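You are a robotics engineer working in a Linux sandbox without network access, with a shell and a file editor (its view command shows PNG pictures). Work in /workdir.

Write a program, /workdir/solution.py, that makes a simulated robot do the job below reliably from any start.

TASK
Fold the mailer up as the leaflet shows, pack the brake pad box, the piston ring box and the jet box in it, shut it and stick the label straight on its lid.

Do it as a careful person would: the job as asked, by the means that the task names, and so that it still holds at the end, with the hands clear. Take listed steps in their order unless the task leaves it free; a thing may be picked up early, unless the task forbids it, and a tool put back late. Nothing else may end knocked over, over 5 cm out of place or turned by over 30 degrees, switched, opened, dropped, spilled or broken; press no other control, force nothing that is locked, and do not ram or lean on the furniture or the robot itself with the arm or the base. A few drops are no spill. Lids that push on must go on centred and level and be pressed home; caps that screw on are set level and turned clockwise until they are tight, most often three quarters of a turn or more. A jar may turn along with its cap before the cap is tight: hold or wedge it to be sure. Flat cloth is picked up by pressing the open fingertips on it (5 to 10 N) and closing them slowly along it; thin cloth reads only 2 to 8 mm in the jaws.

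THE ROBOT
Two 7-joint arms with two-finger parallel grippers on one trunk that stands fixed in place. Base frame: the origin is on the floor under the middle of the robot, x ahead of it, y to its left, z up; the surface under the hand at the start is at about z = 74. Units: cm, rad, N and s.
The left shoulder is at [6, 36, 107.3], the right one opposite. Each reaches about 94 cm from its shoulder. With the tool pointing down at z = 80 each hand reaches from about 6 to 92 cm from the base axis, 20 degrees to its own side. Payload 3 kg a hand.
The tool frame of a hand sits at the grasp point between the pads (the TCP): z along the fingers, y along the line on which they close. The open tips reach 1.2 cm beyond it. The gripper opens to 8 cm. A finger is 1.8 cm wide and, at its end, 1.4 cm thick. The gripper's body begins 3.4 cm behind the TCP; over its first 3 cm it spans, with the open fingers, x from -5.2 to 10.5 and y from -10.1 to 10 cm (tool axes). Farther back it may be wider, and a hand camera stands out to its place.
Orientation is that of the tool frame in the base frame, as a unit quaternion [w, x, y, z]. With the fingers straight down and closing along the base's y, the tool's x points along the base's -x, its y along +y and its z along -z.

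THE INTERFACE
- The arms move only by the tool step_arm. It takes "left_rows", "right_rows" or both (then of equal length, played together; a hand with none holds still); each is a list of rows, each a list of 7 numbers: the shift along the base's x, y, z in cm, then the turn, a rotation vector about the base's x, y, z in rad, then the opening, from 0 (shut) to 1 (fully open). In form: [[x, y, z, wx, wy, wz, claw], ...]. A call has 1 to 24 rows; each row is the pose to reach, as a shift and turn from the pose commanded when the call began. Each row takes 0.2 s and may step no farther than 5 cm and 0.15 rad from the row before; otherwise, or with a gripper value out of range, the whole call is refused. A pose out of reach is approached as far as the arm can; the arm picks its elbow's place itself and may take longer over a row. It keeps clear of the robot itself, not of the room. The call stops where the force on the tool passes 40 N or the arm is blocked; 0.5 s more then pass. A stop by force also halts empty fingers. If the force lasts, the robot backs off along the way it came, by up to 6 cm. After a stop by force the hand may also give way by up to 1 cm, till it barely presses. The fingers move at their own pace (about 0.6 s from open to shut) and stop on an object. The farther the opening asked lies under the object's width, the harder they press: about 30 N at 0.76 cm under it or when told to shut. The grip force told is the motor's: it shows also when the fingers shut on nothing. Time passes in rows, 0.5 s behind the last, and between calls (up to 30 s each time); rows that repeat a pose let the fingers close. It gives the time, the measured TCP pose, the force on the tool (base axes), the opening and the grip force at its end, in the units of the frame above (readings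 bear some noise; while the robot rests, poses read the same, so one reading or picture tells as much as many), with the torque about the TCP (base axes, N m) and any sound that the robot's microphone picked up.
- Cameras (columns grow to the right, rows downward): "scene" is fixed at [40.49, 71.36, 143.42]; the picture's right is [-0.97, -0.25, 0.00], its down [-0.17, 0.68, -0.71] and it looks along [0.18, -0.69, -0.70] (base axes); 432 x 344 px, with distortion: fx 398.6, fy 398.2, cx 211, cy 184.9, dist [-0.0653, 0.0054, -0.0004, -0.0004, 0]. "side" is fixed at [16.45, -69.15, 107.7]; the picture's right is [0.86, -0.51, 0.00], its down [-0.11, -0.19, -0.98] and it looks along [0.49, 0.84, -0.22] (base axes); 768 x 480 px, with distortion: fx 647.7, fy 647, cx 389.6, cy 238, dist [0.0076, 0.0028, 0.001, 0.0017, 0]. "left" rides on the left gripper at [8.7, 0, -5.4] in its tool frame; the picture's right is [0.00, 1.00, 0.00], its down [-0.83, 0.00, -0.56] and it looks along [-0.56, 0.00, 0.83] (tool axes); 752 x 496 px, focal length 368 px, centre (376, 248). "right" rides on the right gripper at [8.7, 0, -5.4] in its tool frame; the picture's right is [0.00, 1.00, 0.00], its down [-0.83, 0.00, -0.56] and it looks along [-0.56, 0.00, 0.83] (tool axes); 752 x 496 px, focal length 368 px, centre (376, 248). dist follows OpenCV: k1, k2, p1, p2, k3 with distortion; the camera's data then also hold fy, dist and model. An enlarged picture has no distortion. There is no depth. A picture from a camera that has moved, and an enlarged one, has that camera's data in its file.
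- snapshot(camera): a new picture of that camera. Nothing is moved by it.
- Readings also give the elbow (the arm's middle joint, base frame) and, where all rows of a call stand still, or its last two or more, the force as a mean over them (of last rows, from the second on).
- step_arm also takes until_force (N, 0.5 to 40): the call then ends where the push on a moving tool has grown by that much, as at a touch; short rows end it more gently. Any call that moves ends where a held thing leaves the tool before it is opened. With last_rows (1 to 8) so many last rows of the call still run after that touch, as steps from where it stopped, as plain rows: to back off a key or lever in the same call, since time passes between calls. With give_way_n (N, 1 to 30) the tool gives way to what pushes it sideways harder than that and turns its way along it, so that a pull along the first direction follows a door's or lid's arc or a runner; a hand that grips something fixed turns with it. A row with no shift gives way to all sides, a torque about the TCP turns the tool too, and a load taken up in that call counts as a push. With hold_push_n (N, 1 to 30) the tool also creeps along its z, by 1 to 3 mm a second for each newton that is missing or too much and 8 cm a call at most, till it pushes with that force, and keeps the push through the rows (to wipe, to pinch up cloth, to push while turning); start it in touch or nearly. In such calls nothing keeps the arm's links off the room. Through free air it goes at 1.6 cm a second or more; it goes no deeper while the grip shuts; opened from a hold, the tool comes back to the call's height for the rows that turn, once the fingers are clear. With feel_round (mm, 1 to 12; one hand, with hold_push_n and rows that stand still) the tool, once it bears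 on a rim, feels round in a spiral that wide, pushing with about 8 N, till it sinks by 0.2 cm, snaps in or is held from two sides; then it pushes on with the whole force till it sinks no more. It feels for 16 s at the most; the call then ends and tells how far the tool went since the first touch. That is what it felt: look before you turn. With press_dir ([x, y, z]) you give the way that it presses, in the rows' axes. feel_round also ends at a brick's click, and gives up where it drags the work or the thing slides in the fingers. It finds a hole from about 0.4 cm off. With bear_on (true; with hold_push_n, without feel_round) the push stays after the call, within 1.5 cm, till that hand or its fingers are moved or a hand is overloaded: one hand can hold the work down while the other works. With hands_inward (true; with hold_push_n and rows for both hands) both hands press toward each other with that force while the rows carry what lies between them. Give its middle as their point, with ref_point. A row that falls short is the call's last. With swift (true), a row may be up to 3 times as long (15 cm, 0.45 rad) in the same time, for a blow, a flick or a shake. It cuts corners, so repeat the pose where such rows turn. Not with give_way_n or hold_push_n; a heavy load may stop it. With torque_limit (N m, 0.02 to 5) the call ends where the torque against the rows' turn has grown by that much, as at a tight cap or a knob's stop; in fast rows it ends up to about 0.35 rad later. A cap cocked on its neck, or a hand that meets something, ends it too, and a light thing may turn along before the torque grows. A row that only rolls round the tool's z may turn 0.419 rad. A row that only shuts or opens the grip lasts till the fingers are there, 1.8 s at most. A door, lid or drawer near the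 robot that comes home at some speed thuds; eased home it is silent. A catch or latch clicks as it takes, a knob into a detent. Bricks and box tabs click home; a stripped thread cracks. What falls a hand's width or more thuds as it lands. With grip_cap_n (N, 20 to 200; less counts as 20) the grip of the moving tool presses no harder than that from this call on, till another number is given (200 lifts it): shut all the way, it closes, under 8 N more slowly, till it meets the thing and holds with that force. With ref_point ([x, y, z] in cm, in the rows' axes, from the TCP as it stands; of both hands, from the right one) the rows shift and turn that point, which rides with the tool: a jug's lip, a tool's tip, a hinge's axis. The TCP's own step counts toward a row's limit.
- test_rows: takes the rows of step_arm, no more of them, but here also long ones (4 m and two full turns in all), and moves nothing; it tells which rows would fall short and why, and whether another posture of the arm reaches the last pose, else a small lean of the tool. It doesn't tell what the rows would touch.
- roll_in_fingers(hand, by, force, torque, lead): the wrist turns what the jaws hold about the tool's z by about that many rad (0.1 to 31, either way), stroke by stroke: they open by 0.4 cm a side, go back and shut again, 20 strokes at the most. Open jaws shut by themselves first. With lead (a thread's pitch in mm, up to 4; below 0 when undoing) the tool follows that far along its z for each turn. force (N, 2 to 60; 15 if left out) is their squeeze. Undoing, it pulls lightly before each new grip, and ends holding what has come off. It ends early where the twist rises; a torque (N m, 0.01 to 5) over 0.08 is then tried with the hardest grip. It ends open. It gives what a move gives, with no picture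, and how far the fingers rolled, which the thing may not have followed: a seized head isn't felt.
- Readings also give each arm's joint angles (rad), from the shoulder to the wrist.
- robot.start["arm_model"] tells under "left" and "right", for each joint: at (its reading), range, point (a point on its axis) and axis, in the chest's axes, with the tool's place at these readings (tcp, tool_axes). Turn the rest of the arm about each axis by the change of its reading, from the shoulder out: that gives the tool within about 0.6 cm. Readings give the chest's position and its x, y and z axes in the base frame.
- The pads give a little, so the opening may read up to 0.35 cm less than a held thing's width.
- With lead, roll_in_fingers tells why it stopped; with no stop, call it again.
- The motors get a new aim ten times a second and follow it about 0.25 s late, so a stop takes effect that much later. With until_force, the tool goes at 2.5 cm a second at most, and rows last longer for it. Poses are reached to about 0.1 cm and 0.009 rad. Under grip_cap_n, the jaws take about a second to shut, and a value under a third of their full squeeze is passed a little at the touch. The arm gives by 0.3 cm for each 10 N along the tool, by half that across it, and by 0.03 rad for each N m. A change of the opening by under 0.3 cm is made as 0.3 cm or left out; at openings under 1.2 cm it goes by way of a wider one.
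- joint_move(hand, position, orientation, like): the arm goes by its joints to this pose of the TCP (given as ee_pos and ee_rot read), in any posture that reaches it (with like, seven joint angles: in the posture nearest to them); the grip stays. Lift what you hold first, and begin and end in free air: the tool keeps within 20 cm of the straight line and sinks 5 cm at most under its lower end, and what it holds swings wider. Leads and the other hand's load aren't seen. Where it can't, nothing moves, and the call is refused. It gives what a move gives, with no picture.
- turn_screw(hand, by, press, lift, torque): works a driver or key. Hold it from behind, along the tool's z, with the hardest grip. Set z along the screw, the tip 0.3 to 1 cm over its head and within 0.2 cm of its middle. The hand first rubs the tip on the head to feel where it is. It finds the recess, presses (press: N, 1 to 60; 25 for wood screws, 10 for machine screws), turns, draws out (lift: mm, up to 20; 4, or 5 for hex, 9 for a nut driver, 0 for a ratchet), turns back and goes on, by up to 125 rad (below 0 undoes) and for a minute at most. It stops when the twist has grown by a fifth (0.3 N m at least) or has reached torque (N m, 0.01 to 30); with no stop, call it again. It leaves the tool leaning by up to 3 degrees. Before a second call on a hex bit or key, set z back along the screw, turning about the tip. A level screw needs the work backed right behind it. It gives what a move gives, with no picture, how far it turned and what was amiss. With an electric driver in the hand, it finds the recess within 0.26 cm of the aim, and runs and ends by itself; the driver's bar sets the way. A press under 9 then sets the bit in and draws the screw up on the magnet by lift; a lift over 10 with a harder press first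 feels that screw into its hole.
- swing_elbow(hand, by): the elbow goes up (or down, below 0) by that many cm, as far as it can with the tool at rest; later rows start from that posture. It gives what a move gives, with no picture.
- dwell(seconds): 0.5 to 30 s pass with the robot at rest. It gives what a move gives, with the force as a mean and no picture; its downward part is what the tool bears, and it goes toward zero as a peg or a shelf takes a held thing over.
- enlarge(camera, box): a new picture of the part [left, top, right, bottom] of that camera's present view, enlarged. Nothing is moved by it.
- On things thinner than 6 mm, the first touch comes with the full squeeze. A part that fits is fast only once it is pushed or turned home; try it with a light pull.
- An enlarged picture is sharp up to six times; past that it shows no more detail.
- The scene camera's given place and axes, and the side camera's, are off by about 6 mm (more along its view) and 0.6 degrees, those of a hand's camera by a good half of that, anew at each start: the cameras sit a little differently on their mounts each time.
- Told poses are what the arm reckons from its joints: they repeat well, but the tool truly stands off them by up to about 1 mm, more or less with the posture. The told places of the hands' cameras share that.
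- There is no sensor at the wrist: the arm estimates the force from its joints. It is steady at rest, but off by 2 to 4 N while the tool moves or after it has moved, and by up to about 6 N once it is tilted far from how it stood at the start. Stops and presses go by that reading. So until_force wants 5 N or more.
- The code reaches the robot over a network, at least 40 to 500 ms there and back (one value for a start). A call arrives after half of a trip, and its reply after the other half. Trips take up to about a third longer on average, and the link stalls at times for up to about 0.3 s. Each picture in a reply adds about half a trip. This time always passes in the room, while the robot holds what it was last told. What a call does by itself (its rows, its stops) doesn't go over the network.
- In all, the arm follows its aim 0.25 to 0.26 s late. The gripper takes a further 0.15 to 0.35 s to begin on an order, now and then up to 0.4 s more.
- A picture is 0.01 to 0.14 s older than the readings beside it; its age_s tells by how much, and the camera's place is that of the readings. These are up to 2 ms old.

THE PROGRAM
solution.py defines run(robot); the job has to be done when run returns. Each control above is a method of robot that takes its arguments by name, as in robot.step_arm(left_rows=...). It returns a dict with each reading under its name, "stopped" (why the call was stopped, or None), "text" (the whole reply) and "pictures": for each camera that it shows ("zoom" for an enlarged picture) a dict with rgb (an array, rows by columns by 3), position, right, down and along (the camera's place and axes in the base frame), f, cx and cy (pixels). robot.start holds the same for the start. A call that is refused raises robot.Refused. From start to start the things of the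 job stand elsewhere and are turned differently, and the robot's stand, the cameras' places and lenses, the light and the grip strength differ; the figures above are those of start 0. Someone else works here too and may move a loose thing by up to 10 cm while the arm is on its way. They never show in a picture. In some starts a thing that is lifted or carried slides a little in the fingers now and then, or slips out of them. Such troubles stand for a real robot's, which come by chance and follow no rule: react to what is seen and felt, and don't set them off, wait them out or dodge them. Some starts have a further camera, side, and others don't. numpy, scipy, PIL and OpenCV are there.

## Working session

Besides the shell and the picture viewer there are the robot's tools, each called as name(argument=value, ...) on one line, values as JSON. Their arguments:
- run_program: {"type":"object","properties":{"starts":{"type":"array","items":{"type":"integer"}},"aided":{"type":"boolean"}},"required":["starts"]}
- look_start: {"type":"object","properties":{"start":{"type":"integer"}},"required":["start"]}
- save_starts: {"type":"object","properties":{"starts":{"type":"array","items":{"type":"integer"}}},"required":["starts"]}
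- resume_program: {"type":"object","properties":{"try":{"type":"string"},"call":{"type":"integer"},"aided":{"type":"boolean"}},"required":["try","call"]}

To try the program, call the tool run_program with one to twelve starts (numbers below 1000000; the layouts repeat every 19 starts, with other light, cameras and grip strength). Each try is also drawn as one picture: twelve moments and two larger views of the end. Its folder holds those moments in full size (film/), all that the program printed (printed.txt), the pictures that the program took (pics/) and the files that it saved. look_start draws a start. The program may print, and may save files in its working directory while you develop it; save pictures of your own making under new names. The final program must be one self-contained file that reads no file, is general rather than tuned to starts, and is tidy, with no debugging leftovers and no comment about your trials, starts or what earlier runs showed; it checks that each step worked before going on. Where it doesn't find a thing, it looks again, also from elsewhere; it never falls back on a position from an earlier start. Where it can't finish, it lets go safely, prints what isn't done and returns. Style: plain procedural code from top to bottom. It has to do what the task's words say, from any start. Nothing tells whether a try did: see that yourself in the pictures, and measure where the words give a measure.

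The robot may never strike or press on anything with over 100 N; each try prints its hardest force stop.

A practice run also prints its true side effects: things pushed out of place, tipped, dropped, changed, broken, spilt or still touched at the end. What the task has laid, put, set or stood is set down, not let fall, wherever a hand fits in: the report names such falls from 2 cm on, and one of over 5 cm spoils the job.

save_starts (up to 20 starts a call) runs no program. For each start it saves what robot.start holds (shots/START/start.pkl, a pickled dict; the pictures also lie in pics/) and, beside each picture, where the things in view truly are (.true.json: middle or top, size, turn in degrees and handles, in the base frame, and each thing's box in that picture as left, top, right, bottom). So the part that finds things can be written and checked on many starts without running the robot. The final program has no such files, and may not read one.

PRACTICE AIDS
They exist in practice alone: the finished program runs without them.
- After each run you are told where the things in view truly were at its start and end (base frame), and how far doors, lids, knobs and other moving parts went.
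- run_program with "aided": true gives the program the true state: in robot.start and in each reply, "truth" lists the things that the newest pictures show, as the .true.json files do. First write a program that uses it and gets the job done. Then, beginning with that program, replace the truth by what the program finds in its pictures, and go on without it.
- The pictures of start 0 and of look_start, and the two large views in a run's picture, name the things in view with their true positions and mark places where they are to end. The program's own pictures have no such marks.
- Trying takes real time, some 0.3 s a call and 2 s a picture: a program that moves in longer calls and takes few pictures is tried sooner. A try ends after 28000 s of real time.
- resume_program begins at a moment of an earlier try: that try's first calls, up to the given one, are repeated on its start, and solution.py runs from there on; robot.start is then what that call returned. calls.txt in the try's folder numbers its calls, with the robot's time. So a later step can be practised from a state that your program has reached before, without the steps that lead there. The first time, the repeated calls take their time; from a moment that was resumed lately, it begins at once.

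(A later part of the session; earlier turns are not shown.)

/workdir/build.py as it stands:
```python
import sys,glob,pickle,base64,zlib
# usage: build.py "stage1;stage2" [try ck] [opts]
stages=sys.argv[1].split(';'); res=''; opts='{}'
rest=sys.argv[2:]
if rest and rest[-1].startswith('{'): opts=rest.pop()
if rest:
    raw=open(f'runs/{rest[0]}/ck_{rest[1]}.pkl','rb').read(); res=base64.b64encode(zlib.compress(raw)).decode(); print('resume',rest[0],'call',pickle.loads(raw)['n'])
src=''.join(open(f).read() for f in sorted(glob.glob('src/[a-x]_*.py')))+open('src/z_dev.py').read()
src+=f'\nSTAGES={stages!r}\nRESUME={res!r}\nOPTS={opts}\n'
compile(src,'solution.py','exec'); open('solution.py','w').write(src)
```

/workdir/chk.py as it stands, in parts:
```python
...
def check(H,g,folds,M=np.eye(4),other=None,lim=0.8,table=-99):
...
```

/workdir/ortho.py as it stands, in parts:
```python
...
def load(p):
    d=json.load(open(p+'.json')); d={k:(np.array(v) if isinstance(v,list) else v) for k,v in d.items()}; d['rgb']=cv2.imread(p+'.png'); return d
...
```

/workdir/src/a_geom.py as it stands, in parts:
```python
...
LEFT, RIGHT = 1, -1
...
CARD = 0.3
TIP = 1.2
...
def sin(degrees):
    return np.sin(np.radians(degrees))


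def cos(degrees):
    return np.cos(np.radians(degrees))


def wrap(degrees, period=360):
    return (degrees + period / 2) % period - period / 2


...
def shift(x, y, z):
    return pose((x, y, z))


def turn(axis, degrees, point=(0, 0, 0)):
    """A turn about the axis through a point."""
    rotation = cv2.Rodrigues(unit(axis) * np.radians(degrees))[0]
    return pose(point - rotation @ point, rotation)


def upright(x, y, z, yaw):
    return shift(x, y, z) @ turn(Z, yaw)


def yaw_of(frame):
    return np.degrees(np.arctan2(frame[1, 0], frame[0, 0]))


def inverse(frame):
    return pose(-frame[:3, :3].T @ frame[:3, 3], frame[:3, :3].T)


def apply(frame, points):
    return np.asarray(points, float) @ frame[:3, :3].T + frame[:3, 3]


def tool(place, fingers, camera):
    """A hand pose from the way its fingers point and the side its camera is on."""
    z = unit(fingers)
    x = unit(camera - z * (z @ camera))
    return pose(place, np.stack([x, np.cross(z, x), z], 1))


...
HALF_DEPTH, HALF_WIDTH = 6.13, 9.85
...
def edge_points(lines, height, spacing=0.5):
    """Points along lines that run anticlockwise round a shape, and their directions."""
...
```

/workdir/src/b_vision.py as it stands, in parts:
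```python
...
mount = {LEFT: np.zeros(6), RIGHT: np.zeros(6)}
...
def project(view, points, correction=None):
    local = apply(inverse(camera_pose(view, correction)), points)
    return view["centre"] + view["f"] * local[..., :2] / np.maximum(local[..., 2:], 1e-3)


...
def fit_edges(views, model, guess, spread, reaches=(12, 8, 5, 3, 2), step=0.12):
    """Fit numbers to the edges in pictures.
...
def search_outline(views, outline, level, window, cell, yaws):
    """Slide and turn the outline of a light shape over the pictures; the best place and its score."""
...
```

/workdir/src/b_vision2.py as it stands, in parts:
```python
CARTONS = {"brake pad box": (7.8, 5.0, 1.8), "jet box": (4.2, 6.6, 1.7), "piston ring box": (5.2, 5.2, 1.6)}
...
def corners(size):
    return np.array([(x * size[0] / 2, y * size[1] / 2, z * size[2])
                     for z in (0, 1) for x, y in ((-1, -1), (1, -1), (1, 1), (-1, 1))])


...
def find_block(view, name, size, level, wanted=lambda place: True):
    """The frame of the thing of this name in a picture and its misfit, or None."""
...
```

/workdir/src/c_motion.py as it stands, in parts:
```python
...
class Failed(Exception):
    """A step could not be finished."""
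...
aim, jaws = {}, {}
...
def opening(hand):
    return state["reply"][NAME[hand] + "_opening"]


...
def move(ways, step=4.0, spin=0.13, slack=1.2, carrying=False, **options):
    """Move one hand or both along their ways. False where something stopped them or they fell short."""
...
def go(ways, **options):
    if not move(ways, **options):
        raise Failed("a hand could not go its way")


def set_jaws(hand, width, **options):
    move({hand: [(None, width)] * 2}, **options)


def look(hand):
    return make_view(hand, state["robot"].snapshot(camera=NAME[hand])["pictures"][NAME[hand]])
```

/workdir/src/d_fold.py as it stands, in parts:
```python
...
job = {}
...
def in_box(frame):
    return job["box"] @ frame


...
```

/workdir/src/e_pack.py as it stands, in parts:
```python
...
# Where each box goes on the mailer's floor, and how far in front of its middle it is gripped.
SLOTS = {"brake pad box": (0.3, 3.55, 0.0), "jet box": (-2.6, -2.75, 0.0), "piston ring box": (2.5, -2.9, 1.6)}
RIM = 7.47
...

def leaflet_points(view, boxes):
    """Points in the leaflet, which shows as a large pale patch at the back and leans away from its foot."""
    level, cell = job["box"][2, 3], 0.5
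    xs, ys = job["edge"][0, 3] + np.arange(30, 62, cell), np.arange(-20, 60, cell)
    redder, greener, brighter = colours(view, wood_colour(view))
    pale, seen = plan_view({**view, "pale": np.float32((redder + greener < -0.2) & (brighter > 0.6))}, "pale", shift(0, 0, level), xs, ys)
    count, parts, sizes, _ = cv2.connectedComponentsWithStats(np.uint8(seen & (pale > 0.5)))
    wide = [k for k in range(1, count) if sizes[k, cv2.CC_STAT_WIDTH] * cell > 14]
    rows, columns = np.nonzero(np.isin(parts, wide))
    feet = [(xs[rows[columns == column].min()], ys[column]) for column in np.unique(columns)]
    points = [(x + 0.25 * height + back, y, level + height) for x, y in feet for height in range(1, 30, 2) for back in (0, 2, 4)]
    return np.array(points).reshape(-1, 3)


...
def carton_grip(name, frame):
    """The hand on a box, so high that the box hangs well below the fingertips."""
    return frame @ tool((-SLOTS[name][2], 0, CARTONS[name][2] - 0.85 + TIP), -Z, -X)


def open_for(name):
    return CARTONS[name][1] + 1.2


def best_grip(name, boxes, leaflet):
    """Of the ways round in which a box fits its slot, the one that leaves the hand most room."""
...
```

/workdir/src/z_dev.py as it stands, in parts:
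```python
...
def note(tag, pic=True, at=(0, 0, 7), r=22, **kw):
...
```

View /workdir/v/leaf.jpg

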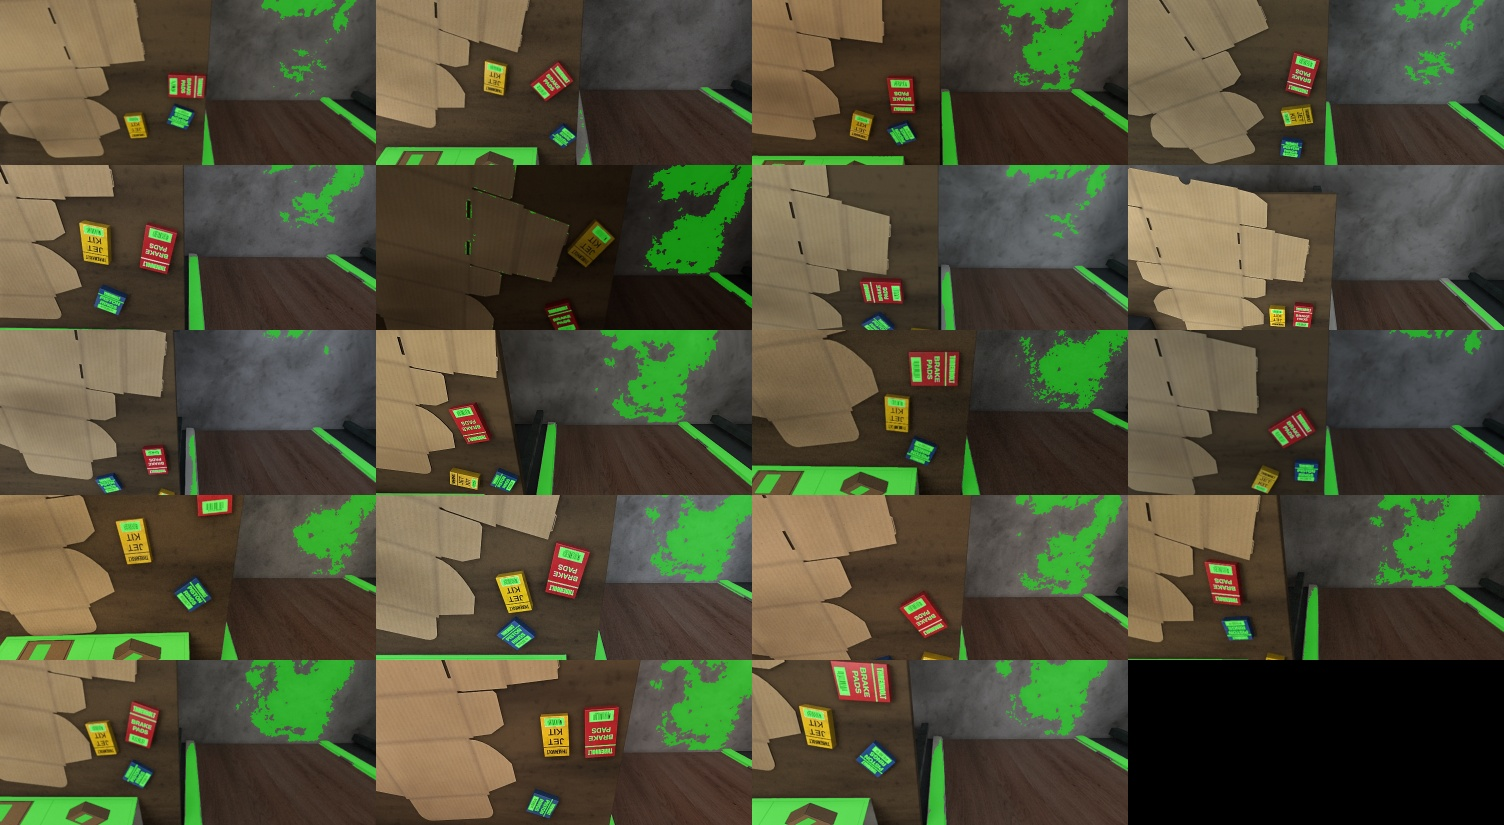

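resume_program(try="041_start0", call=219, aided=true)

```text
start 0: the program ran to its end; ended at 511 s after 13 calls; force stops 0; side effects: none; picture: runs/042_start0/film.png
truly, at the start (base frame, cm): mailer middle [49.4, 1.0, 74.1], turned -87.0 degrees; brake pad box middle [58.8, 34.4, 74.9], turned -2.0 degrees; mailer inside top [49.8, 1.0, 74.3], turned -87.0 degrees; piston ring box middle [67.0, 32.9, 74.8], turned -112.0 degrees; jet box middle [69.6, 21.7, 74.8], turned -85.0 degrees; label middle [71.1, -24.0, 81.5], turned -107.0 degrees; label feeder middle [75.0, -25.2, 77.7], turned -107.0 degrees; mailer right back ear middle [59.6, -10.7, 74.1], turned to 0.0 degrees (shut 90.0, open 0.0); mailer right lid wing middle [69.3, -9.3, 74.1], turned to 0.0 degrees (shut 90.0, open 0.0); mailer right wall top middle [50.3, -16.3, 74.1], turned to 0.0 degrees (shut 90.0, open 0.0); mailer right outer wall middle [50.1, -12.4, 74.1], turned to 0.0 degrees (shut 90.0, open 0.0); mailer right inner wall middle [50.6, -20.1, 74.1], turned to 0.0 degrees (shut 90.0, open 0.0); mailer left inner wall middle [48.2, 22.0, 74.1], turned to 0.0 degrees (shut 90.0, open 0.0); mailer back wall middle [59.1, 1.5, 74.1], turned to -0.0 degrees (shut 90.0, open 0.0); mailer left wall top middle [48.4, 18.2, 74.1], turned to 0.0 degrees (shut 90.0, open 0.0); mailer lid middle [68.6, 2.0, 74.1], turned to -0.0 degrees (shut 90.0, open 0.0)
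truly, at the end (base frame, cm): mailer middle [43.1, 1.5, 74.1], turned -88.0 degrees; brake pad box middle [58.8, 34.4, 74.9], turned -2.0 degrees; mailer inside top [43.5, 1.5, 74.3], turned -88.0 degrees; piston ring box middle [67.0, 32.9, 74.8], turned -112.0 degrees; jet box middle [69.6, 21.7, 74.8], turned -85.0 degrees; label middle [71.1, -24.0, 81.5], turned -107.0 degrees; mailer tuck flap middle [49.7, 1.8, 96.4], turned to 0.1 degrees (shut 90.0, open 0.0); mailer lid middle [49.5, 1.8, 87.2], turned to -0.8 degrees (shut 90.0, open 0.0); mailer left lid wing middle [49.0, 13.1, 87.3], turned to -0.9 degrees (shut 90.0, open 0.0); mailer right lid wing middle [50.0, -9.6, 87.3], turned to -0.8 degrees (shut 90.0, open 0.0); mailer left wall top middle [42.7, 11.0, 81.3], turned to 81.1 degrees (shut 90.0, open 0.0); mailer right wall top middle [43.5, -8.0, 81.3], turned to 81.1 degrees (shut 90.0, open 0.0); mailer front wall middle [36.9, 1.2, 77.7], turned to 89.8 degrees (shut 90.0, open 0.0); mailer left inner wall middle [42.7, 10.6, 77.9], turned to 98.3 degrees (shut 90.0, open 0.0); mailer left front ear middle [39.3, 10.9, 77.6], turned to 89.6 degrees (shut 90.0, open 0.0); mailer left outer wall middle [42.7, 11.3, 77.7], turned to 89.7 degrees (shut 90.0, open 0.0)
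truly, parts that move: mailer right back ear turns from 90 (shut) to 0 (open) degrees: 0 at the start, 0 to 172 on the way, 89.6 at the end; mailer right lid wing turns from 90 (shut) to 0 (open) degrees: 0 at the start, -5.4 to 1.2 on the way, -0.8 at the end; mailer right wall top turns from 90 (shut) to 0 (open) degrees: 0 at the start, -0.4 to 98.1 on the way, 81.1 at the end; mailer right outer wall turns from 90 (shut) to 0 (open) degrees: 0 at the start, -0.6 to 90.5 on the way, 89.7 at the end; mailer right inner wall turns from 90 (shut) to 0 (open) degrees: 0 at the start, 0 to 108.5 on the way, 98.2 at the end; mailer left inner wall turns from 90 (shut) to 0 (open) degrees: 0 at the start, 0 to 100.6 on the way, 98.3 at the end; mailer back wall turns from 90 (shut) to 0 (open) degrees: -0 at the start, -0 to 133 on the way, 87.9 at the end; mailer left wall top turns from 90 (shut) to 0 (open) degrees: 0 at the start, -0.3 to 98.8 on the way, 81.1 at the end
[223] free: Li=98 Lo=90 Lt=81 Rfe=90 Ri=98 Ro=90 Rt=81 M=[ 0.1 -0.3  0.1  0.5  0. ] | L[ 1  0 -1] 7.96 R[ 3  0 -1] 7.97
 l j[0.27, -0.12, 0.43, 2.26, 0.24, 1.2, 0.6] e[  8  32 140] f[ 0  2 -2] r j[0.36, -0.45, -0.06, 2.35, -0.03, 1.24, 0.28] e[  0 -39 139] f[ 2 -1  0]
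```

```bash
cd /workdir && ls runs/042_start0 && python3 - <<'E'
import cv2,numpy as np
I=[cv2.imread(f'runs/042_start0/bv{i}.jpg') for i in range(6)]
cv2.imwrite('v/bv.jpg',np.vstack([np.hstack(I[i:i+2]) for i in (0,2,4)]))
E
```

```text
bv0.jpg
bv0.pkl
bv1.jpg
bv1.pkl
bv2.jpg
bv2.pkl
bv3.jpg
bv3.pkl
bv4.jpg
bv4.pkl
bv5.jpg
bv5.pkl
calls.txt
ck_223.pkl
ck_box_views.pkl
film
film.png
m0.jpg
pics
printed.txt
solution.py
```

View /workdir/v/bv.jpg

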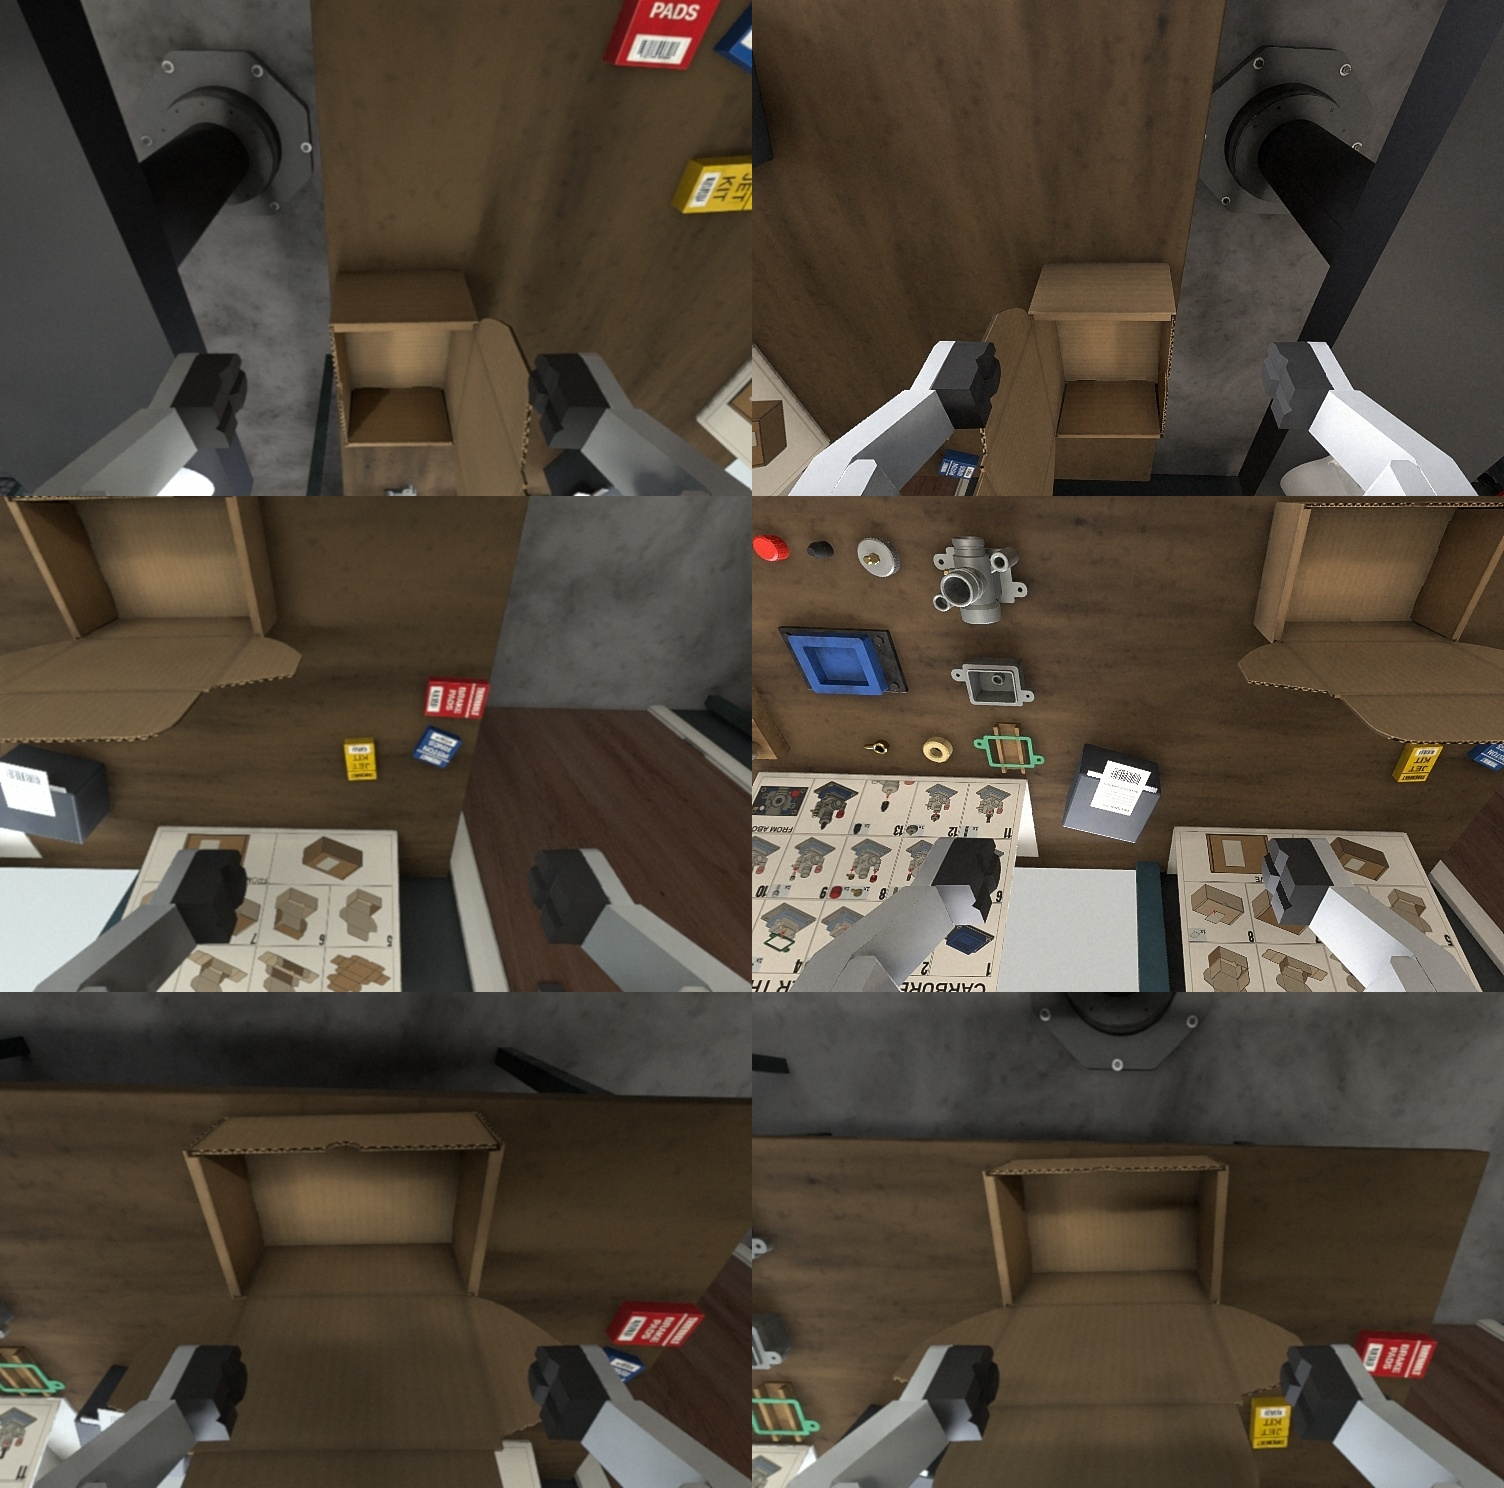

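```bash
cd /workdir && cat >> src/b_vision2.py <<'E'


RIM = 7.45
RIM_OUTLINE = edge_points([corners((12.1, 0.9, 0))[[0, 1, 2, 3, 0], :2] + (0, 9.53 * side) for side in (LEFT, RIGHT)], RIM, 0.4)
FOOT_OUTLINE = edge_points([np.array([(-HALF_DEPTH - 0.15, 9.5), (-HALF_DEPTH - 0.15, -9.5)])], 0.1)


def fit_mailer(view, frame):
    """Fit the folded mailer to the tops of its side walls and the foot of its front wall."""
    points, ways = (np.vstack(parts) for parts in zip(RIM_OUTLINE, FOOT_OUTLINE))

    def model(n, view):
        place = frame @ upright(n[0], n[1], 0, n[2])
        return project(view, apply(place, points)), project(view, apply(place, points + 0.1 * ways)), points[:, 2] < 1

    n, share = fit_edges([view], model, (0, 0, 0), (1, 1, 4), (7, 5, 3, 2))
    return frame @ upright(n[0], n[1], 0, n[2]), share


def find_mailer(view, frame, reach):
    """Search for the folded mailer within this reach of where it was."""
    window = [(middle - reach - 14, middle + reach + 14) for middle in frame[:2, 3]]
    found, _ = search_outline([view], RIM_OUTLINE, frame[2, 3], window, 0.15, yaw_of(frame) + np.arange(-8, 9, 2) * reach / 3)
    return fit_mailer(view, found)
E
sed -i '/^RIM = 7.47/d' src/e_pack.py
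cat > t_mail.py <<'E'
import pickle,time,sys
exec(''.join(open('src/'+f).read() for f in ('a_geom.py','b_vision.py','b_vision2.py')))
np.set_printoptions(precision=2,suppress=True)
ims=[]
for i in (4,5,2,3):
    d=pickle.load(open(f'runs/042_start0/bv{i}.pkl','rb')); mount.update(d['mount']); v=d['view']; m=d['truth']['mailer']
    T=upright(*m['centre'][:2],74,m['yaw']+90)
    for off,reach in (((0,0,0,0),3),((1.5,-2,0,5),3),((7,7,0,15),10)):
        t=time.time(); F,sh=find_mailer(v,d['box']@upright(*off),reach); print(i,apply(inverse(F),T[:3,3]),wrap(yaw_of(T)-yaw_of(F)),sh,round(time.time()-t,2))
    im=cv2.resize(v['rgb'][:,:,::-1].astype(np.uint8),None,fx=2,fy=2)
    for p in project(v,apply(F,np.vstack([RIM_OUTLINE[0],FOOT_OUTLINE[0]]))): cv2.circle(im,tuple(np.round(2*p+0.5).astype(int)),1,(0,255,0),-1)
    c=(2*project(v,apply(F,(0,0,4)))).astype(int); x=np.clip(c[0]-375,0,1504-750); y=np.clip(c[1]-250,0,992-450); ims.append(im[y:y+450,x:x+750])
cv2.imwrite('v/m.jpg',np.vstack([np.hstack(ims[:2]),np.hstack(ims[2:])]))
E
python3 t_mail.py
```

```text
4 [-0.08 -0.04 -0.01] -0.34098718100429437 0.9397590361445783 0.07
4 [-0.08 -0.04 -0.01] -0.33461950580147004 0.927710843373494 0.06
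4 [-0.08 -0.04 -0.01] -0.3420352304025016 0.9397590361445783 0.09
5 [ 0.   -0.03 -0.01] -0.32650534239931517 0.9518072289156626 0.04
5 [ 0.   -0.03 -0.01] -0.3210945456644936 0.9518072289156626 0.04
5 [ 0.   -0.03 -0.01] -0.3217637871913439 0.9518072289156626 0.06
2 [ 0.23 -0.09 -0.01] -0.3660613835836841 0.8934426229508197 0.04
2 [ 0.24 -0.09 -0.01] -0.40320829066939723 0.8934426229508197 0.04
2 [ 0.23 -0.1  -0.01] -0.39978280020298484 0.8934426229508197 0.06
3 [ 0.05  0.09 -0.01] -0.25392179874569365 0.777027027027027 0.04
3 [ 0.05  0.09 -0.01] -0.23543260836308377 0.7905405405405406 0.04
3 [ 0.05  0.09 -0.01] -0.23604839762310803 0.7972972972972973 0.09
```

View /workdir/v/m.jpg

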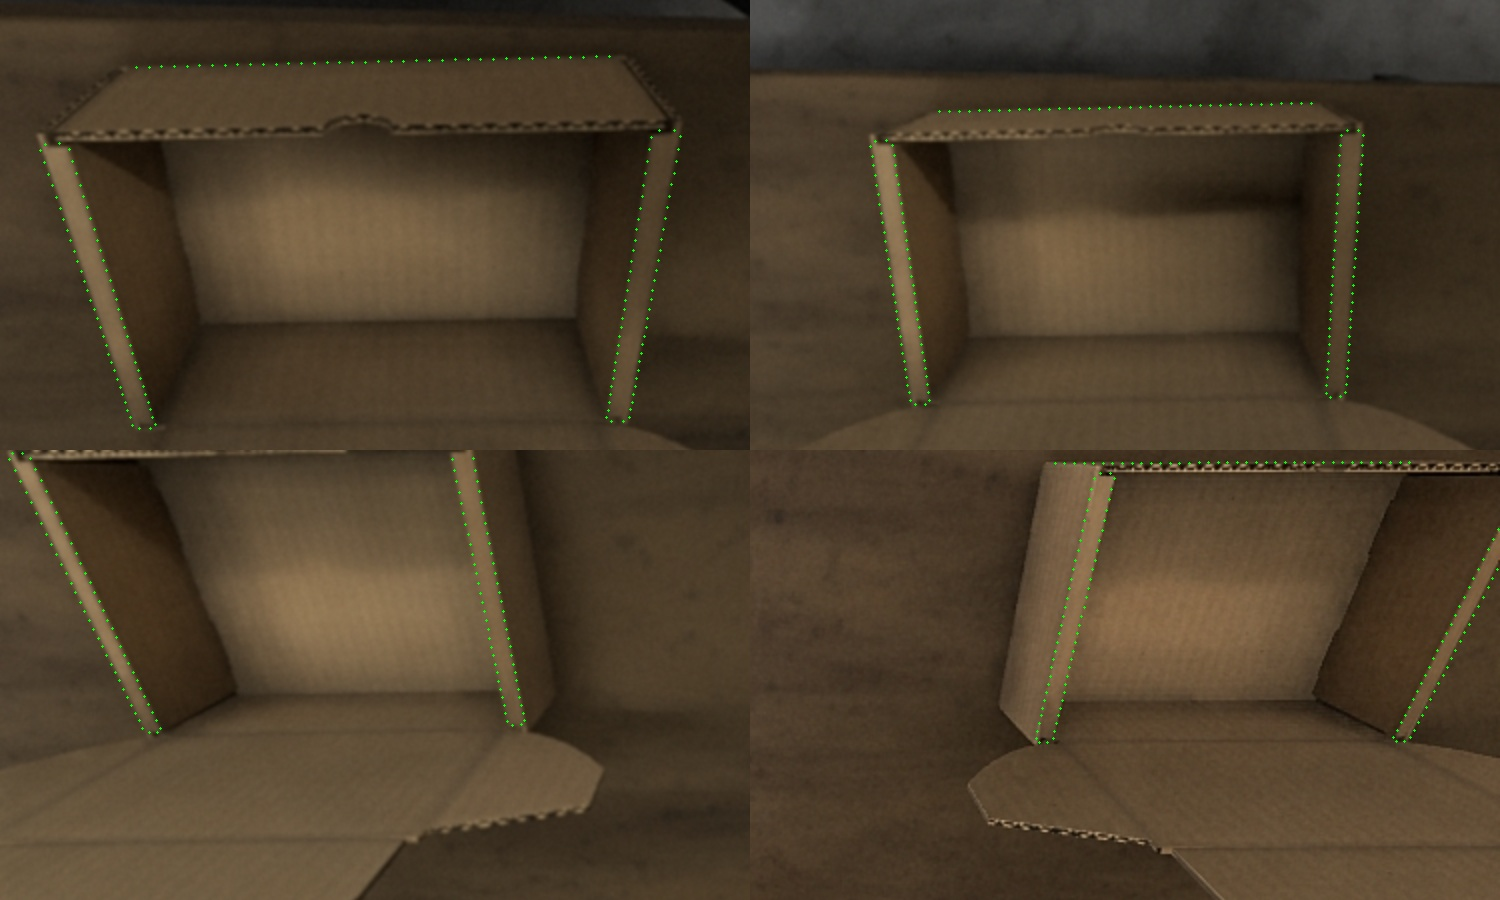

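```bash
cd /workdir && cat > t_place.py <<'E'
exec(open('chk.py').read())
F={'front':90,'back':88}
for s in (1,-1): F.update({('outer',s):90,('top',s):81,('inner',s):98,('front ear',s):90,('back ear',s):90})
for name,(u,v,off),(a,b,h) in (('brake',(0.3,3.55,0),(7.8,5,1.8)),('jet',(-2.6,-2.75,0),(4.2,6.6,1.7)),('ring',(2.5,-2.9,1.6),(5.2,5.2,1.6))):
  for lean,pitch,drop in ((9,0,0.8),(9,0,0.6),(9,5,0.6),(12,0,0.4),(0,0,1.7)):
    sg=np.sign(v); B=shift(u,v,0)@turn(X,sg*lean)@turn(Y,pitch)
    C=apply(B,[(x*a/2,y*b/2,0) for x in(-1,1) for y in (-1,1)]); B=shift(0,0,0.3+drop-C[:,2].min())@B
    H=B@tool((-off,0,h-0.85+TIP),-Z,-X)
    print(name,lean,pitch,drop,'mid drop %.1f'%(B[2,3]-.3),H[:3,3],check(H,b+0.5,F,lim=0.7))
E
python3 t_place.py
```

```text
brake 9 0 0.8 mid drop 1.2 [0.3 3.2 3.6] body/Ltop=0.5 body/Linner=0.5 cam/front=0.4 wrist/lid=0.4 wrist/flap=0.4
brake 9 0 0.6 mid drop 1.0 [0.3 3.2 3.4] body/Louter=0.5 body/Ltop=0.3 body/Linner=0.3 cam/front=0.4 wrist/lid=0.3 wrist/flap=0.3
brake 9 5 0.6 mid drop 1.3 [0.5 3.2 3.7] body/Louter=0.7 body/Ltop=0.4 body/Linner=0.4 cam/front=0.2 bbox/back=0.2 bbox/lid=-0.0 wrist/lid=-0.3 wrist/flap=-1.6
brake 12 0 0.4 mid drop 0.9 [0.3 3.1 3.3] body/Ltop=0.6 body/Linner=0.6 cam/front=0.4 wrist/lid=0.3 wrist/flap=0.3
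brake 0 0 1.7 mid drop 1.7 [0.3 3.5 4.2] body/Louter=0.2 body/Ltop=0.1 body/Linner=0.1 cam/front=0.6 wrist/flap=0.4 f+/Lfrontear=0.6 f+/Lbackear=0.6 f+/Ltop=0.3 f+/Linner=0.3
jet 9 0 0.8 mid drop 1.3 [-2.6 -2.4  3.6] body/front=0.7 body/Ltop=0.6 body/Linner=0.6 body/Rtop=0.7 body/Rinner=0.7
jet 9 0 0.6 mid drop 1.1 [-2.6 -2.4  3.4] body/front=0.7 body/Ltop=0.6 body/Linner=0.6 body/Router=0.7 body/Rtop=0.5 body/Rinner=0.5
jet 9 5 0.6 mid drop 1.3 [-2.4 -2.4  3.6] body/Ltop=0.6 body/Linner=0.6 body/Router=0.7 body/Rtop=0.4 body/Rinner=0.4
jet 12 0 0.4 mid drop 1.1 [-2.6 -2.3  3.4] body/front=0.7 body/Lfrontear=0.6 body/Ltop=0.2 body/Linner=0.2 f+/table=1.2
jet 0 0 1.7 mid drop 1.7 [-2.6 -2.8  4. ] body/Rfrontear=0.3 body/Router=0.1 body/Rtop=-0.0 body/Rinner=-0.0 f-/Rfrontear=0.6 f-/Rtop=0.3 f-/Rinner=0.3
ring 9 0 0.8 mid drop 1.2 [ 0.9 -2.6  3.4] body/Router=0.6 body/Rtop=0.4 body/Rinner=0.4 cam/front=-0.2 bbox/back=0.3 bbox/lid=0.1 wrist/lid=-0.1 wrist/flap=-0.2
ring 9 0 0.6 mid drop 1.0 [ 0.9 -2.6  3.2] body/Rbackear=0.7 body/Router=0.4 body/Rtop=0.2 body/Rinner=0.2 cam/front=-0.2 bbox/back=0.2 bbox/lid=0.1 wrist/lid=-0.3 wrist/flap=-0.3
ring 9 5 0.6 mid drop 1.2 [ 1.1 -2.6  3.6] body/Router=0.6 body/Rtop=0.4 body/Rinner=0.4 cam/front=0.1 bbox/back=-0.1 bbox/lid=-0.6 wrist/lid=-0.5 wrist/flap=-2.2
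ring 12 0 0.4 mid drop 0.9 [ 0.9 -2.5  3.1] body/Lbackear=0.7 body/Ltop=0.3 body/Linner=0.3 body/Rtop=0.5 body/Rinner=0.5 cam/front=-0.2 bbox/back=0.1 bbox/lid=0.1 wrist/lid=-0.3 wrist/flap=-0.3 f+/table=1.1
ring 0 0 1.7 mid drop 1.7 [ 0.9 -2.9  4. ] body/Rbackear=0.3 body/Router=-0.0 body/Rtop=-0.1 body/Rinner=-0.1 cam/front=0.2 bbox/lid=0.2 wrist/flap=-0.2
```

```bash
cd /workdir && python3 - <<'E'
s=open('src/e_pack.py').read()
s=s.replace('''SLOTS = {"brake pad box": (0.3, 3.55, 0.0), "jet box": (-2.6, -2.75, 0.0), "piston ring box": (2.5, -2.9, 1.6)}''','''SLOTS = {"brake pad box": (0.2, 3.6, 0.0), "jet box": (-2.75, -2.75, -0.2), "piston ring box": (2.4, -2.9, 1.9)}''')
s=s.replace('def leaflet_points(view, boxes):','def leaflet_points(view):')
s+='''

def park(hand):
    return in_box(tool((-2, 27 * hand, 24), -Z, hand * Y)), 8


def look_into_mailer(hand):
    """Look at the folded mailer from above, take up its true place and give the picture."""
    for reach in (3, 11, 11, 11):
        go({hand: in_box(tool((-4, 2 * hand, 30), (-sin(10), 0, -cos(10)), -X))})
        view = look(hand)
        frame, share = find_mailer(view, job["box"], reach)
        note("mailer", pic=False, share=share, moved=apply(inverse(job["box"]), frame[:3, 3]))
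        if share > 0.6:
            moved = np.linalg.norm(frame[:3, 3] - job["box"][:3, 3])
            job["box"] = frame
            if moved < 2.5:
                return view
    raise Failed("the folded mailer was not found")


def in_mailer(place):
    return bool(np.all(np.abs(apply(inverse(job["box"]), place)[:2]) < (HALF_DEPTH, HALF_WIDTH)))


def find_cartons(names):
    """Look over the table beside the mailer, from several places if need be, for the boxes and the leaflet."""
    level, found, leaflet = job["box"][2, 3], {}, []

    def wanted(place):
        return not in_mailer(place) and 0 < place[0] - job["edge"][0, 3] < 56 and place[1] > job["box"][1, 3] - 15

    for x, y in ((11, 24), (0, 30), (18, 10), (18, 36)):
        go({LEFT: (in_box(tool((x, y, 40), -Z, -X)), 8)})
        view = look(LEFT)
        leaflet.append(leaflet_points(view))
        for name in names:
            fit = None if name in found else find_block(view, name, CARTONS[name], level, wanted)
            if fit and fit[1] < 0.22:
                found[name] = fit[0]
        if len(found) == len(names):
            break
    return found, np.vstack(leaflet)


def pick_carton(name, boxes, leaflet):
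    """Look at a box closely and take it; whether the hand holds it."""
    level = job["box"][2, 3]
    grip = carton_grip(name, best_grip(name, boxes, leaflet)[1])
    go({LEFT: [shift(0, 0, 28) @ grip, shift(0, 0, 12) @ grip]})
    for _ in range(2):
        fit = find_block(look(LEFT), name, CARTONS[name], level, lambda place: np.linalg.norm(place - boxes[name][:3, 3]) < 4)
        if not fit or fit[1] > 0.22:
            go({LEFT: shift(0, 0, 16) @ aim[LEFT]})
            return False
        boxes[name] = fit[0]
        grip = carton_grip(name, best_grip(name, boxes, leaflet)[1])
        go({LEFT: (shift(0, 0, 5) @ grip, 8)})
    note("hover", pic=False, at=fit[0][:2, 3], yaw=yaw_of(fit[0]), misfit=fit[1])
    go({LEFT: (shift(0, 0, 1.6) @ grip, open_for(name))})
    if move({LEFT: grip}, step=0.4, until_force=8):
        set_jaws(LEFT, 0, grip_cap_n=20)
        note("gripped", pic=False)
    for height in (4, 28):
        move({LEFT: shift(0, 0, height) @ grip}, step=height / 7 + 0.5, carrying=True)
    return holds(name)


def holds(name):
    return abs(opening(LEFT) - CARTONS[name][1]) < 0.6


def place_carton(name):
    """Lower the held box into its slot, leaning so that the hand's body dips between the walls."""
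    x, y, _ = SLOTS[name]
    look_into_mailer(LEFT)
    if not holds(name):
        return
    frame = shift(x, y, CARD + 1.15) @ turn(X, 9 * np.sign(y))
    grip = in_box(carton_grip(name, frame))
    back = -1.5 * job["box"][:3, 0]
    go({LEFT: [shift(*(back + 22 * Z)) @ grip, shift(*(back + 9 * Z)) @ grip, shift(0, 0, 7) @ grip]}, step=3)
    move({LEFT: grip}, step=0.5, until_force=8)
    note("lowered")
    set_jaws(LEFT, CARTONS[name][1] + 0.6)
    go({LEFT: [shift(0, 0, 7) @ grip, shift(*(back + 9 * Z)) @ grip]}, step=1.5)
    note("placed", pic=False)


def let_go_of_front_wall(hand):
    go({hand: [(None, 1.5), (None, 4), (None, 4)]})
    go({hand: [shift(0, 0, 9) @ aim[hand], park(hand)]})


def pack():
    """Put the boxes in one by one, each time the one with most room round it, until all three are seen inside."""
    missing = list(CARTONS)
    for _ in range(8):
        boxes, leaflet = find_cartons(missing)
        if not boxes:
            break
        name = max(boxes, key=lambda name: best_grip(name, boxes, leaflet)[0])
        note("chosen", pic=False, room=best_grip(name, boxes, leaflet)[0], leaf=len(leaflet))
        if pick_carton(name, boxes, leaflet):
            place_carton(name)
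        set_jaws(LEFT, jaws[LEFT] or 8)
        view = look_into_mailer(LEFT)
        cv2.imwrite("in%d.jpg" % len(missing), view["rgb"][:, :, ::-1])
        missing = [name for name in CARTONS if not find_block(view, name, CARTONS[name], job["box"][2, 3] + CARD, in_mailer)]
        if not missing:
            return
    raise Failed("not packed: the " + " and the ".join(missing))
'''
s=s.replace('note("hover", pic=False, at=fit[0][:2, 3]','note("hover", pic=False, xy=fit[0][:2, 3]')
open('src/e_pack.py','w').write(s)
E
python3 build.py "go({LEFT:shift(0,0,20)@aim[LEFT]});let_go_of_front_wall(RIGHT);pack" 041_start0 let_go_of_wallLEFT "{'cam':'scene'}"
```

```text
resume 041_start0 call 219
```

resume_program(try="041_start0", call=219, aided=true)

```text
start 0: the program ran to its end; ended at 614 s after 98 calls; force stops 0; side effects: none; picture: runs/043_start0/film.png
truly, at the start (base frame, cm): mailer middle [49.4, 1.0, 74.1], turned -87.0 degrees; brake pad box middle [58.8, 34.4, 74.9], turned -2.0 degrees; mailer inside top [49.8, 1.0, 74.3], turned -87.0 degrees; piston ring box middle [67.0, 32.9, 74.8], turned -112.0 degrees; jet box middle [69.6, 21.7, 74.8], turned -85.0 degrees; label middle [71.1, -24.0, 81.5], turned -107.0 degrees; label feeder middle [75.0, -25.2, 77.7], turned -107.0 degrees; mailer right back ear middle [59.6, -10.7, 74.1], turned to 0.0 degrees (shut 90.0, open 0.0); mailer right lid wing middle [69.3, -9.3, 74.1], turned to 0.0 degrees (shut 90.0, open 0.0); mailer right wall top middle [50.3, -16.3, 74.1], turned to 0.0 degrees (shut 90.0, open 0.0); mailer right outer wall middle [50.1, -12.4, 74.1], turned to 0.0 degrees (shut 90.0, open 0.0); mailer right inner wall middle [50.6, -20.1, 74.1], turned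 to 0.0 degrees (shut 90.0, open 0.0); mailer left inner wall middle [48.2, 22.0, 74.1], turned to 0.0 degrees (shut 90.0, open 0.0); mailer back wall middle [59.1, 1.5, 74.1], turned to -0.0 degrees (shut 90.0, open 0.0); mailer left wall top middle [48.4, 18.2, 74.1], turned to 0.0 degrees (shut 90.0, open 0.0); mailer lid middle [68.6, 2.0, 74.1], turned to -0.0 degrees (shut 90.0, open 0.0)
truly, at the end (base frame, cm): mailer middle [43.1, 1.5, 74.1], turned -88.0 degrees; brake pad box middle [43.2, 5.1, 75.2], turned -88.0 degrees; mailer inside top [43.5, 1.5, 74.3], turned -88.0 degrees; piston ring box middle [45.6, -1.4, 75.1], turned -87.0 degrees; jet box middle [40.5, -1.8, 75.1], turned 3.0 degrees; label middle [71.1, -24.0, 81.5], turned -107.0 degrees; mailer tuck flap middle [49.7, 1.8, 96.4], turned to 0.1 degrees (shut 90.0, open 0.0); mailer lid middle [49.5, 1.7, 87.2], turned to -0.8 degrees (shut 90.0, open 0.0); mailer right lid wing middle [50.0, -9.6, 87.3], turned to -0.8 degrees (shut 90.0, open 0.0); mailer left lid wing middle [49.0, 13.1, 87.3], turned to -0.9 degrees (shut 90.0, open 0.0); mailer right wall top middle [43.5, -8.0, 81.3], turned to 81.1 degrees (shut 90.0, open 0.0); mailer left wall top middle [42.7, 11.0, 81.3], turned to 81.1 degrees (shut 90.0, open 0.0); mailer right outer wall middle [43.5, -8.4, 77.7], turned to 89.7 degrees (shut 90.0, open 0.0); mailer right front ear middle [40.1, -8.2, 77.6], turned to 89.6 degrees (shut 90.0, open 0.0); mailer front wall middle [36.9, 1.2, 77.7], turned to 89.8 degrees (shut 90.0, open 0.0); mailer right inner wall middle [43.5, -7.7, 77.9], turned to 98.2 degrees (shut 90.0, open 0.0)
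truly, parts that move: mailer right back ear turns from 90 (shut) to 0 (open) degrees: 0 at the start, 0 to 89.6 on the way, 89.6 at the end; mailer right lid wing turns from 90 (shut) to 0 (open) degrees: 0 at the start, -0.8 to 0 on the way, -0.8 at the end; mailer right wall top turns from 90 (shut) to 0 (open) degrees: 0 at the start, 0 to 81.1 on the way, 81.1 at the end; mailer right outer wall turns from 90 (shut) to 0 (open) degrees: 0 at the start, 0 to 89.7 on the way, 89.7 at the end; mailer right inner wall turns from 90 (shut) to 0 (open) degrees: 0 at the start, 0 to 98.2 on the way, 98.2 at the end; mailer left inner wall turns from 90 (shut) to 0 (open) degrees: 0 at the start, 0 to 98.3 on the way, 98.3 at the end; mailer back wall turns from 90 (shut) to 0 (open) degrees: -0 at the start, -0 to 89.4 on the way, 89.4 at the end; mailer left wall top turns from 90 (shut) to 0 (open) degrees: 0 at the start, 0 to 81.1 on the way, 81.1 at the end
Ri=98 Ro=90 Rt=81 M=[-0.  -0.   0.1 -0.3  0. ] | L[ 0  1 -2] 5.80 R[1 0 0] 7.97
[251] mailer: F=90 Lt=81 Rfe=90 Ri=98 Ro=90 Rt=81 M=[-0.  -0.   0.1 -0.3  0. ] | L[ 2  1 -2] 5.80 R[ 2  0 -1] 7.97 share=0.96 moved=[-0.  0.  0.]
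[ WARN:0@60.841] global loadsave.cpp:1063 imwrite_ Unsupported depth image for selected encoder is fallbacked to CV_8U.
[254] chosen: Rbe=90 Rfe=90 Ri=98 Ro=90 Rt=81 M=[ 0.  -0.   0.1 -0.3  0. ] | L[ 0  2 -2] 7.99 R[ 1 -1  1] 7.97 room=1.11 leaf=4365
[261] mailer: F=90 Lt=81 Rfe=90 Ri=98 Ro=90 Rt=81 M=[ 0.  -0.   0.1 -0.3  0. ] | L[2 2 0] 7.99 R[1 0 0] 7.97 share=0.95 moved=[ 0. -0.  0.]
[264] chosen: Rbe=90 Rfe=90 Ri=98 Ro=90 Rt=81 M=[-0.  -0.   0.1 -0.3  0. ] | L[-1 -1 -2] 7.99 R[1 0 1] 7.97 room=1.11 leaf=4410
[270] hover: Lbe=90 Rbe=90 Rfe=90 Ri=98 Ro=90 Rt=81 M=[-0.  -0.   0.1 -0.3  0. ] | L[0 1 0] 7.99 R[2 0 0] 7.97 xy=[69.6 21.6] yaw=-85.06 misfit=0.03
[274] gripped: Lbe=90 Rbe=90 Rfe=90 Ri=98 Ro=90 Rt=81 M=[-0.  -0.   0.1 -0.3  0. ] | L[ 1  0 -3] 6.44 R[ 1 -1  1] 7.97
[279] mailer: F=90 Lt=81 Rfe=90 Ri=98 Ro=90 Rt=81 M=[-0.  -0.   0.1 -0.3  0. ] | L[ 2  2 -3] 6.44 R[ 1 -1  0] 7.97 share=0.93 moved=[0.1 0.  0. ]
[282] lowered: B=89 F=90 Lfe=90 Li=98 Lo=90 Lt=81 Rbe=90 Ri=98 Ro=90 Rt=81 M=[-0.1 -0.1  0.1 -0.3  0. ] | L[ 1  0 -1] 6.44 R[ 2 -2  1] 7.97
[285] placed: B=89 F=90 Lt=81 Rbe=90 Ri=98 Ro=90 Rt=81 M=[-0.1 -0.1  0.1 -0.3  0. ] | L[ 2  1 -2] 7.24 R[ 2 -2  1] 7.97
[289] mailer: F=90 Lt=81 Rfe=90 Ri=98 Ro=90 Rt=81 M=[-0.1 -0.1  0.1 -0.3  0. ] | L[-1 -1 -4] 7.24 R[ 2 -1  1] 7.97 share=0.95 moved=[-0.1 -0.   0. ]
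[292] chosen: Rbe=90 Rfe=90 Ri=98 Ro=90 Rt=81 M=[ 0.  -0.1  0.1 -0.3  0. ] | L[ 0  0 -1] 7.99 R[ 2 -1  1] 7.97 room=1.1 leaf=4410
[298] hover: Lbe=90 Rbe=90 Rfe=90 Ri=98 Ro=90 Rt=81 M=[ 0.  -0.1  0.1 -0.3  0. ] | L[ 0  1 -1] 7.99 R[ 1 -1  0] 7.97 xy=[58.8 34.5] yaw=87.03 misfit=0.07
[302] gripped: Lbe=90 Rbe=90 Rfe=90 Ri=98 Ro=90 Rt=81 M=[ 0.  -0.1  0.1 -0.3  0. ] | L[0 1 0] 4.91 R[2 1 0] 7.97
[307] mailer: F=90 Lt=81 Rfe=90 Ri=98 Ro=90 Rt=81 M=[ 0.  -0.1  0.1 -0.3  0. ] | L[ 0  0 -2] 4.90 R[2 0 1] 7.97 share=0.75 moved=[ 0. -0.  0.]
[310] lowered: B=89 F=90 Lbe=90 Lfe=90 Li=98 Lo=90 Lt=81 Ri=98 Ro=90 M=[ 0.  -0.   0.1 -0.4  0. ] | L[-1  2  0] 4.90 R[3 0 0] 7.97
[313] placed: B=89 F=90 Lbe=90 Lfe=90 Li=98 Lo=90 Lt=81 M=[ 0.  -0.   0.1 -0.4  0. ] | L[ 2  0 -3] 5.60 R[3 0 1] 7.97
[317] mailer: F=90 Lt=81 Rfe=90 Ri=98 Ro=90 Rt=81 M=[ 0.  -0.   0.1 -0.4  0. ] | L[ 1  1 -2] 5.60 R[2 0 0] 7.97 share=0.96 moved=[ 0. -0.  0.]
```

```bash
cd /workdir && python3 - <<'E'
import cv2,numpy as np
I=[cv2.imread(f'runs/043_start0/in{i}.jpg') for i in (2,1)]
m=cv2.imread('runs/043_start0/m0.jpg'); m=cv2.resize(m,(1504,int(m.shape[0]*1504/m.shape[1])))
cv2.imwrite('v/bv.jpg',np.vstack([np.hstack(I),m]))
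E
ls runs/043_start0/pics | head -30; grep -n "snapshot" runs/043_start0/calls.txt | tail -22
```

```text
258_zoom.json
258_zoom.png
264_left.json
264_left.png
265_zoom.json
265_zoom.png
267_left.json
267_left.png
269_left.json
269_left.png
271_zoom.json
271_zoom.png
275_zoom.json
275_zoom.png
280_left.json
280_left.png
281_zoom.json
281_zoom.png
284_zoom.json
284_zoom.png
287_zoom.json
287_zoom.png
290_left.json
290_left.png
291_zoom.json
291_zoom.png
293_left.json
293_left.png
294_zoom.json
294_zoom.png
58:58 97.7 s snapshot
59:59 97.9 s snapshot
147:147 350.9 s snapshot
190:190 434.0 s snapshot
225:225 506.1 s snapshot
228:228 509.8 s snapshot
230:230 511.1 s snapshot
240:240 523.3 s snapshot
250:250 536.0 s snapshot
253:253 539.3 s snapshot
256:256 544.3 s snapshot
260:260 549.8 s snapshot
263:263 552.3 s snapshot
266:266 556.5 s snapshot
268:268 557.6 s snapshot
278:278 569.2 s snapshot
288:288 581.7 s snapshot
291:291 584.2 s snapshot
294:294 588.3 s snapshot
296:296 589.5 s snapshot
306:306 601.1 s snapshot
316:316 613.5 s snapshot
```

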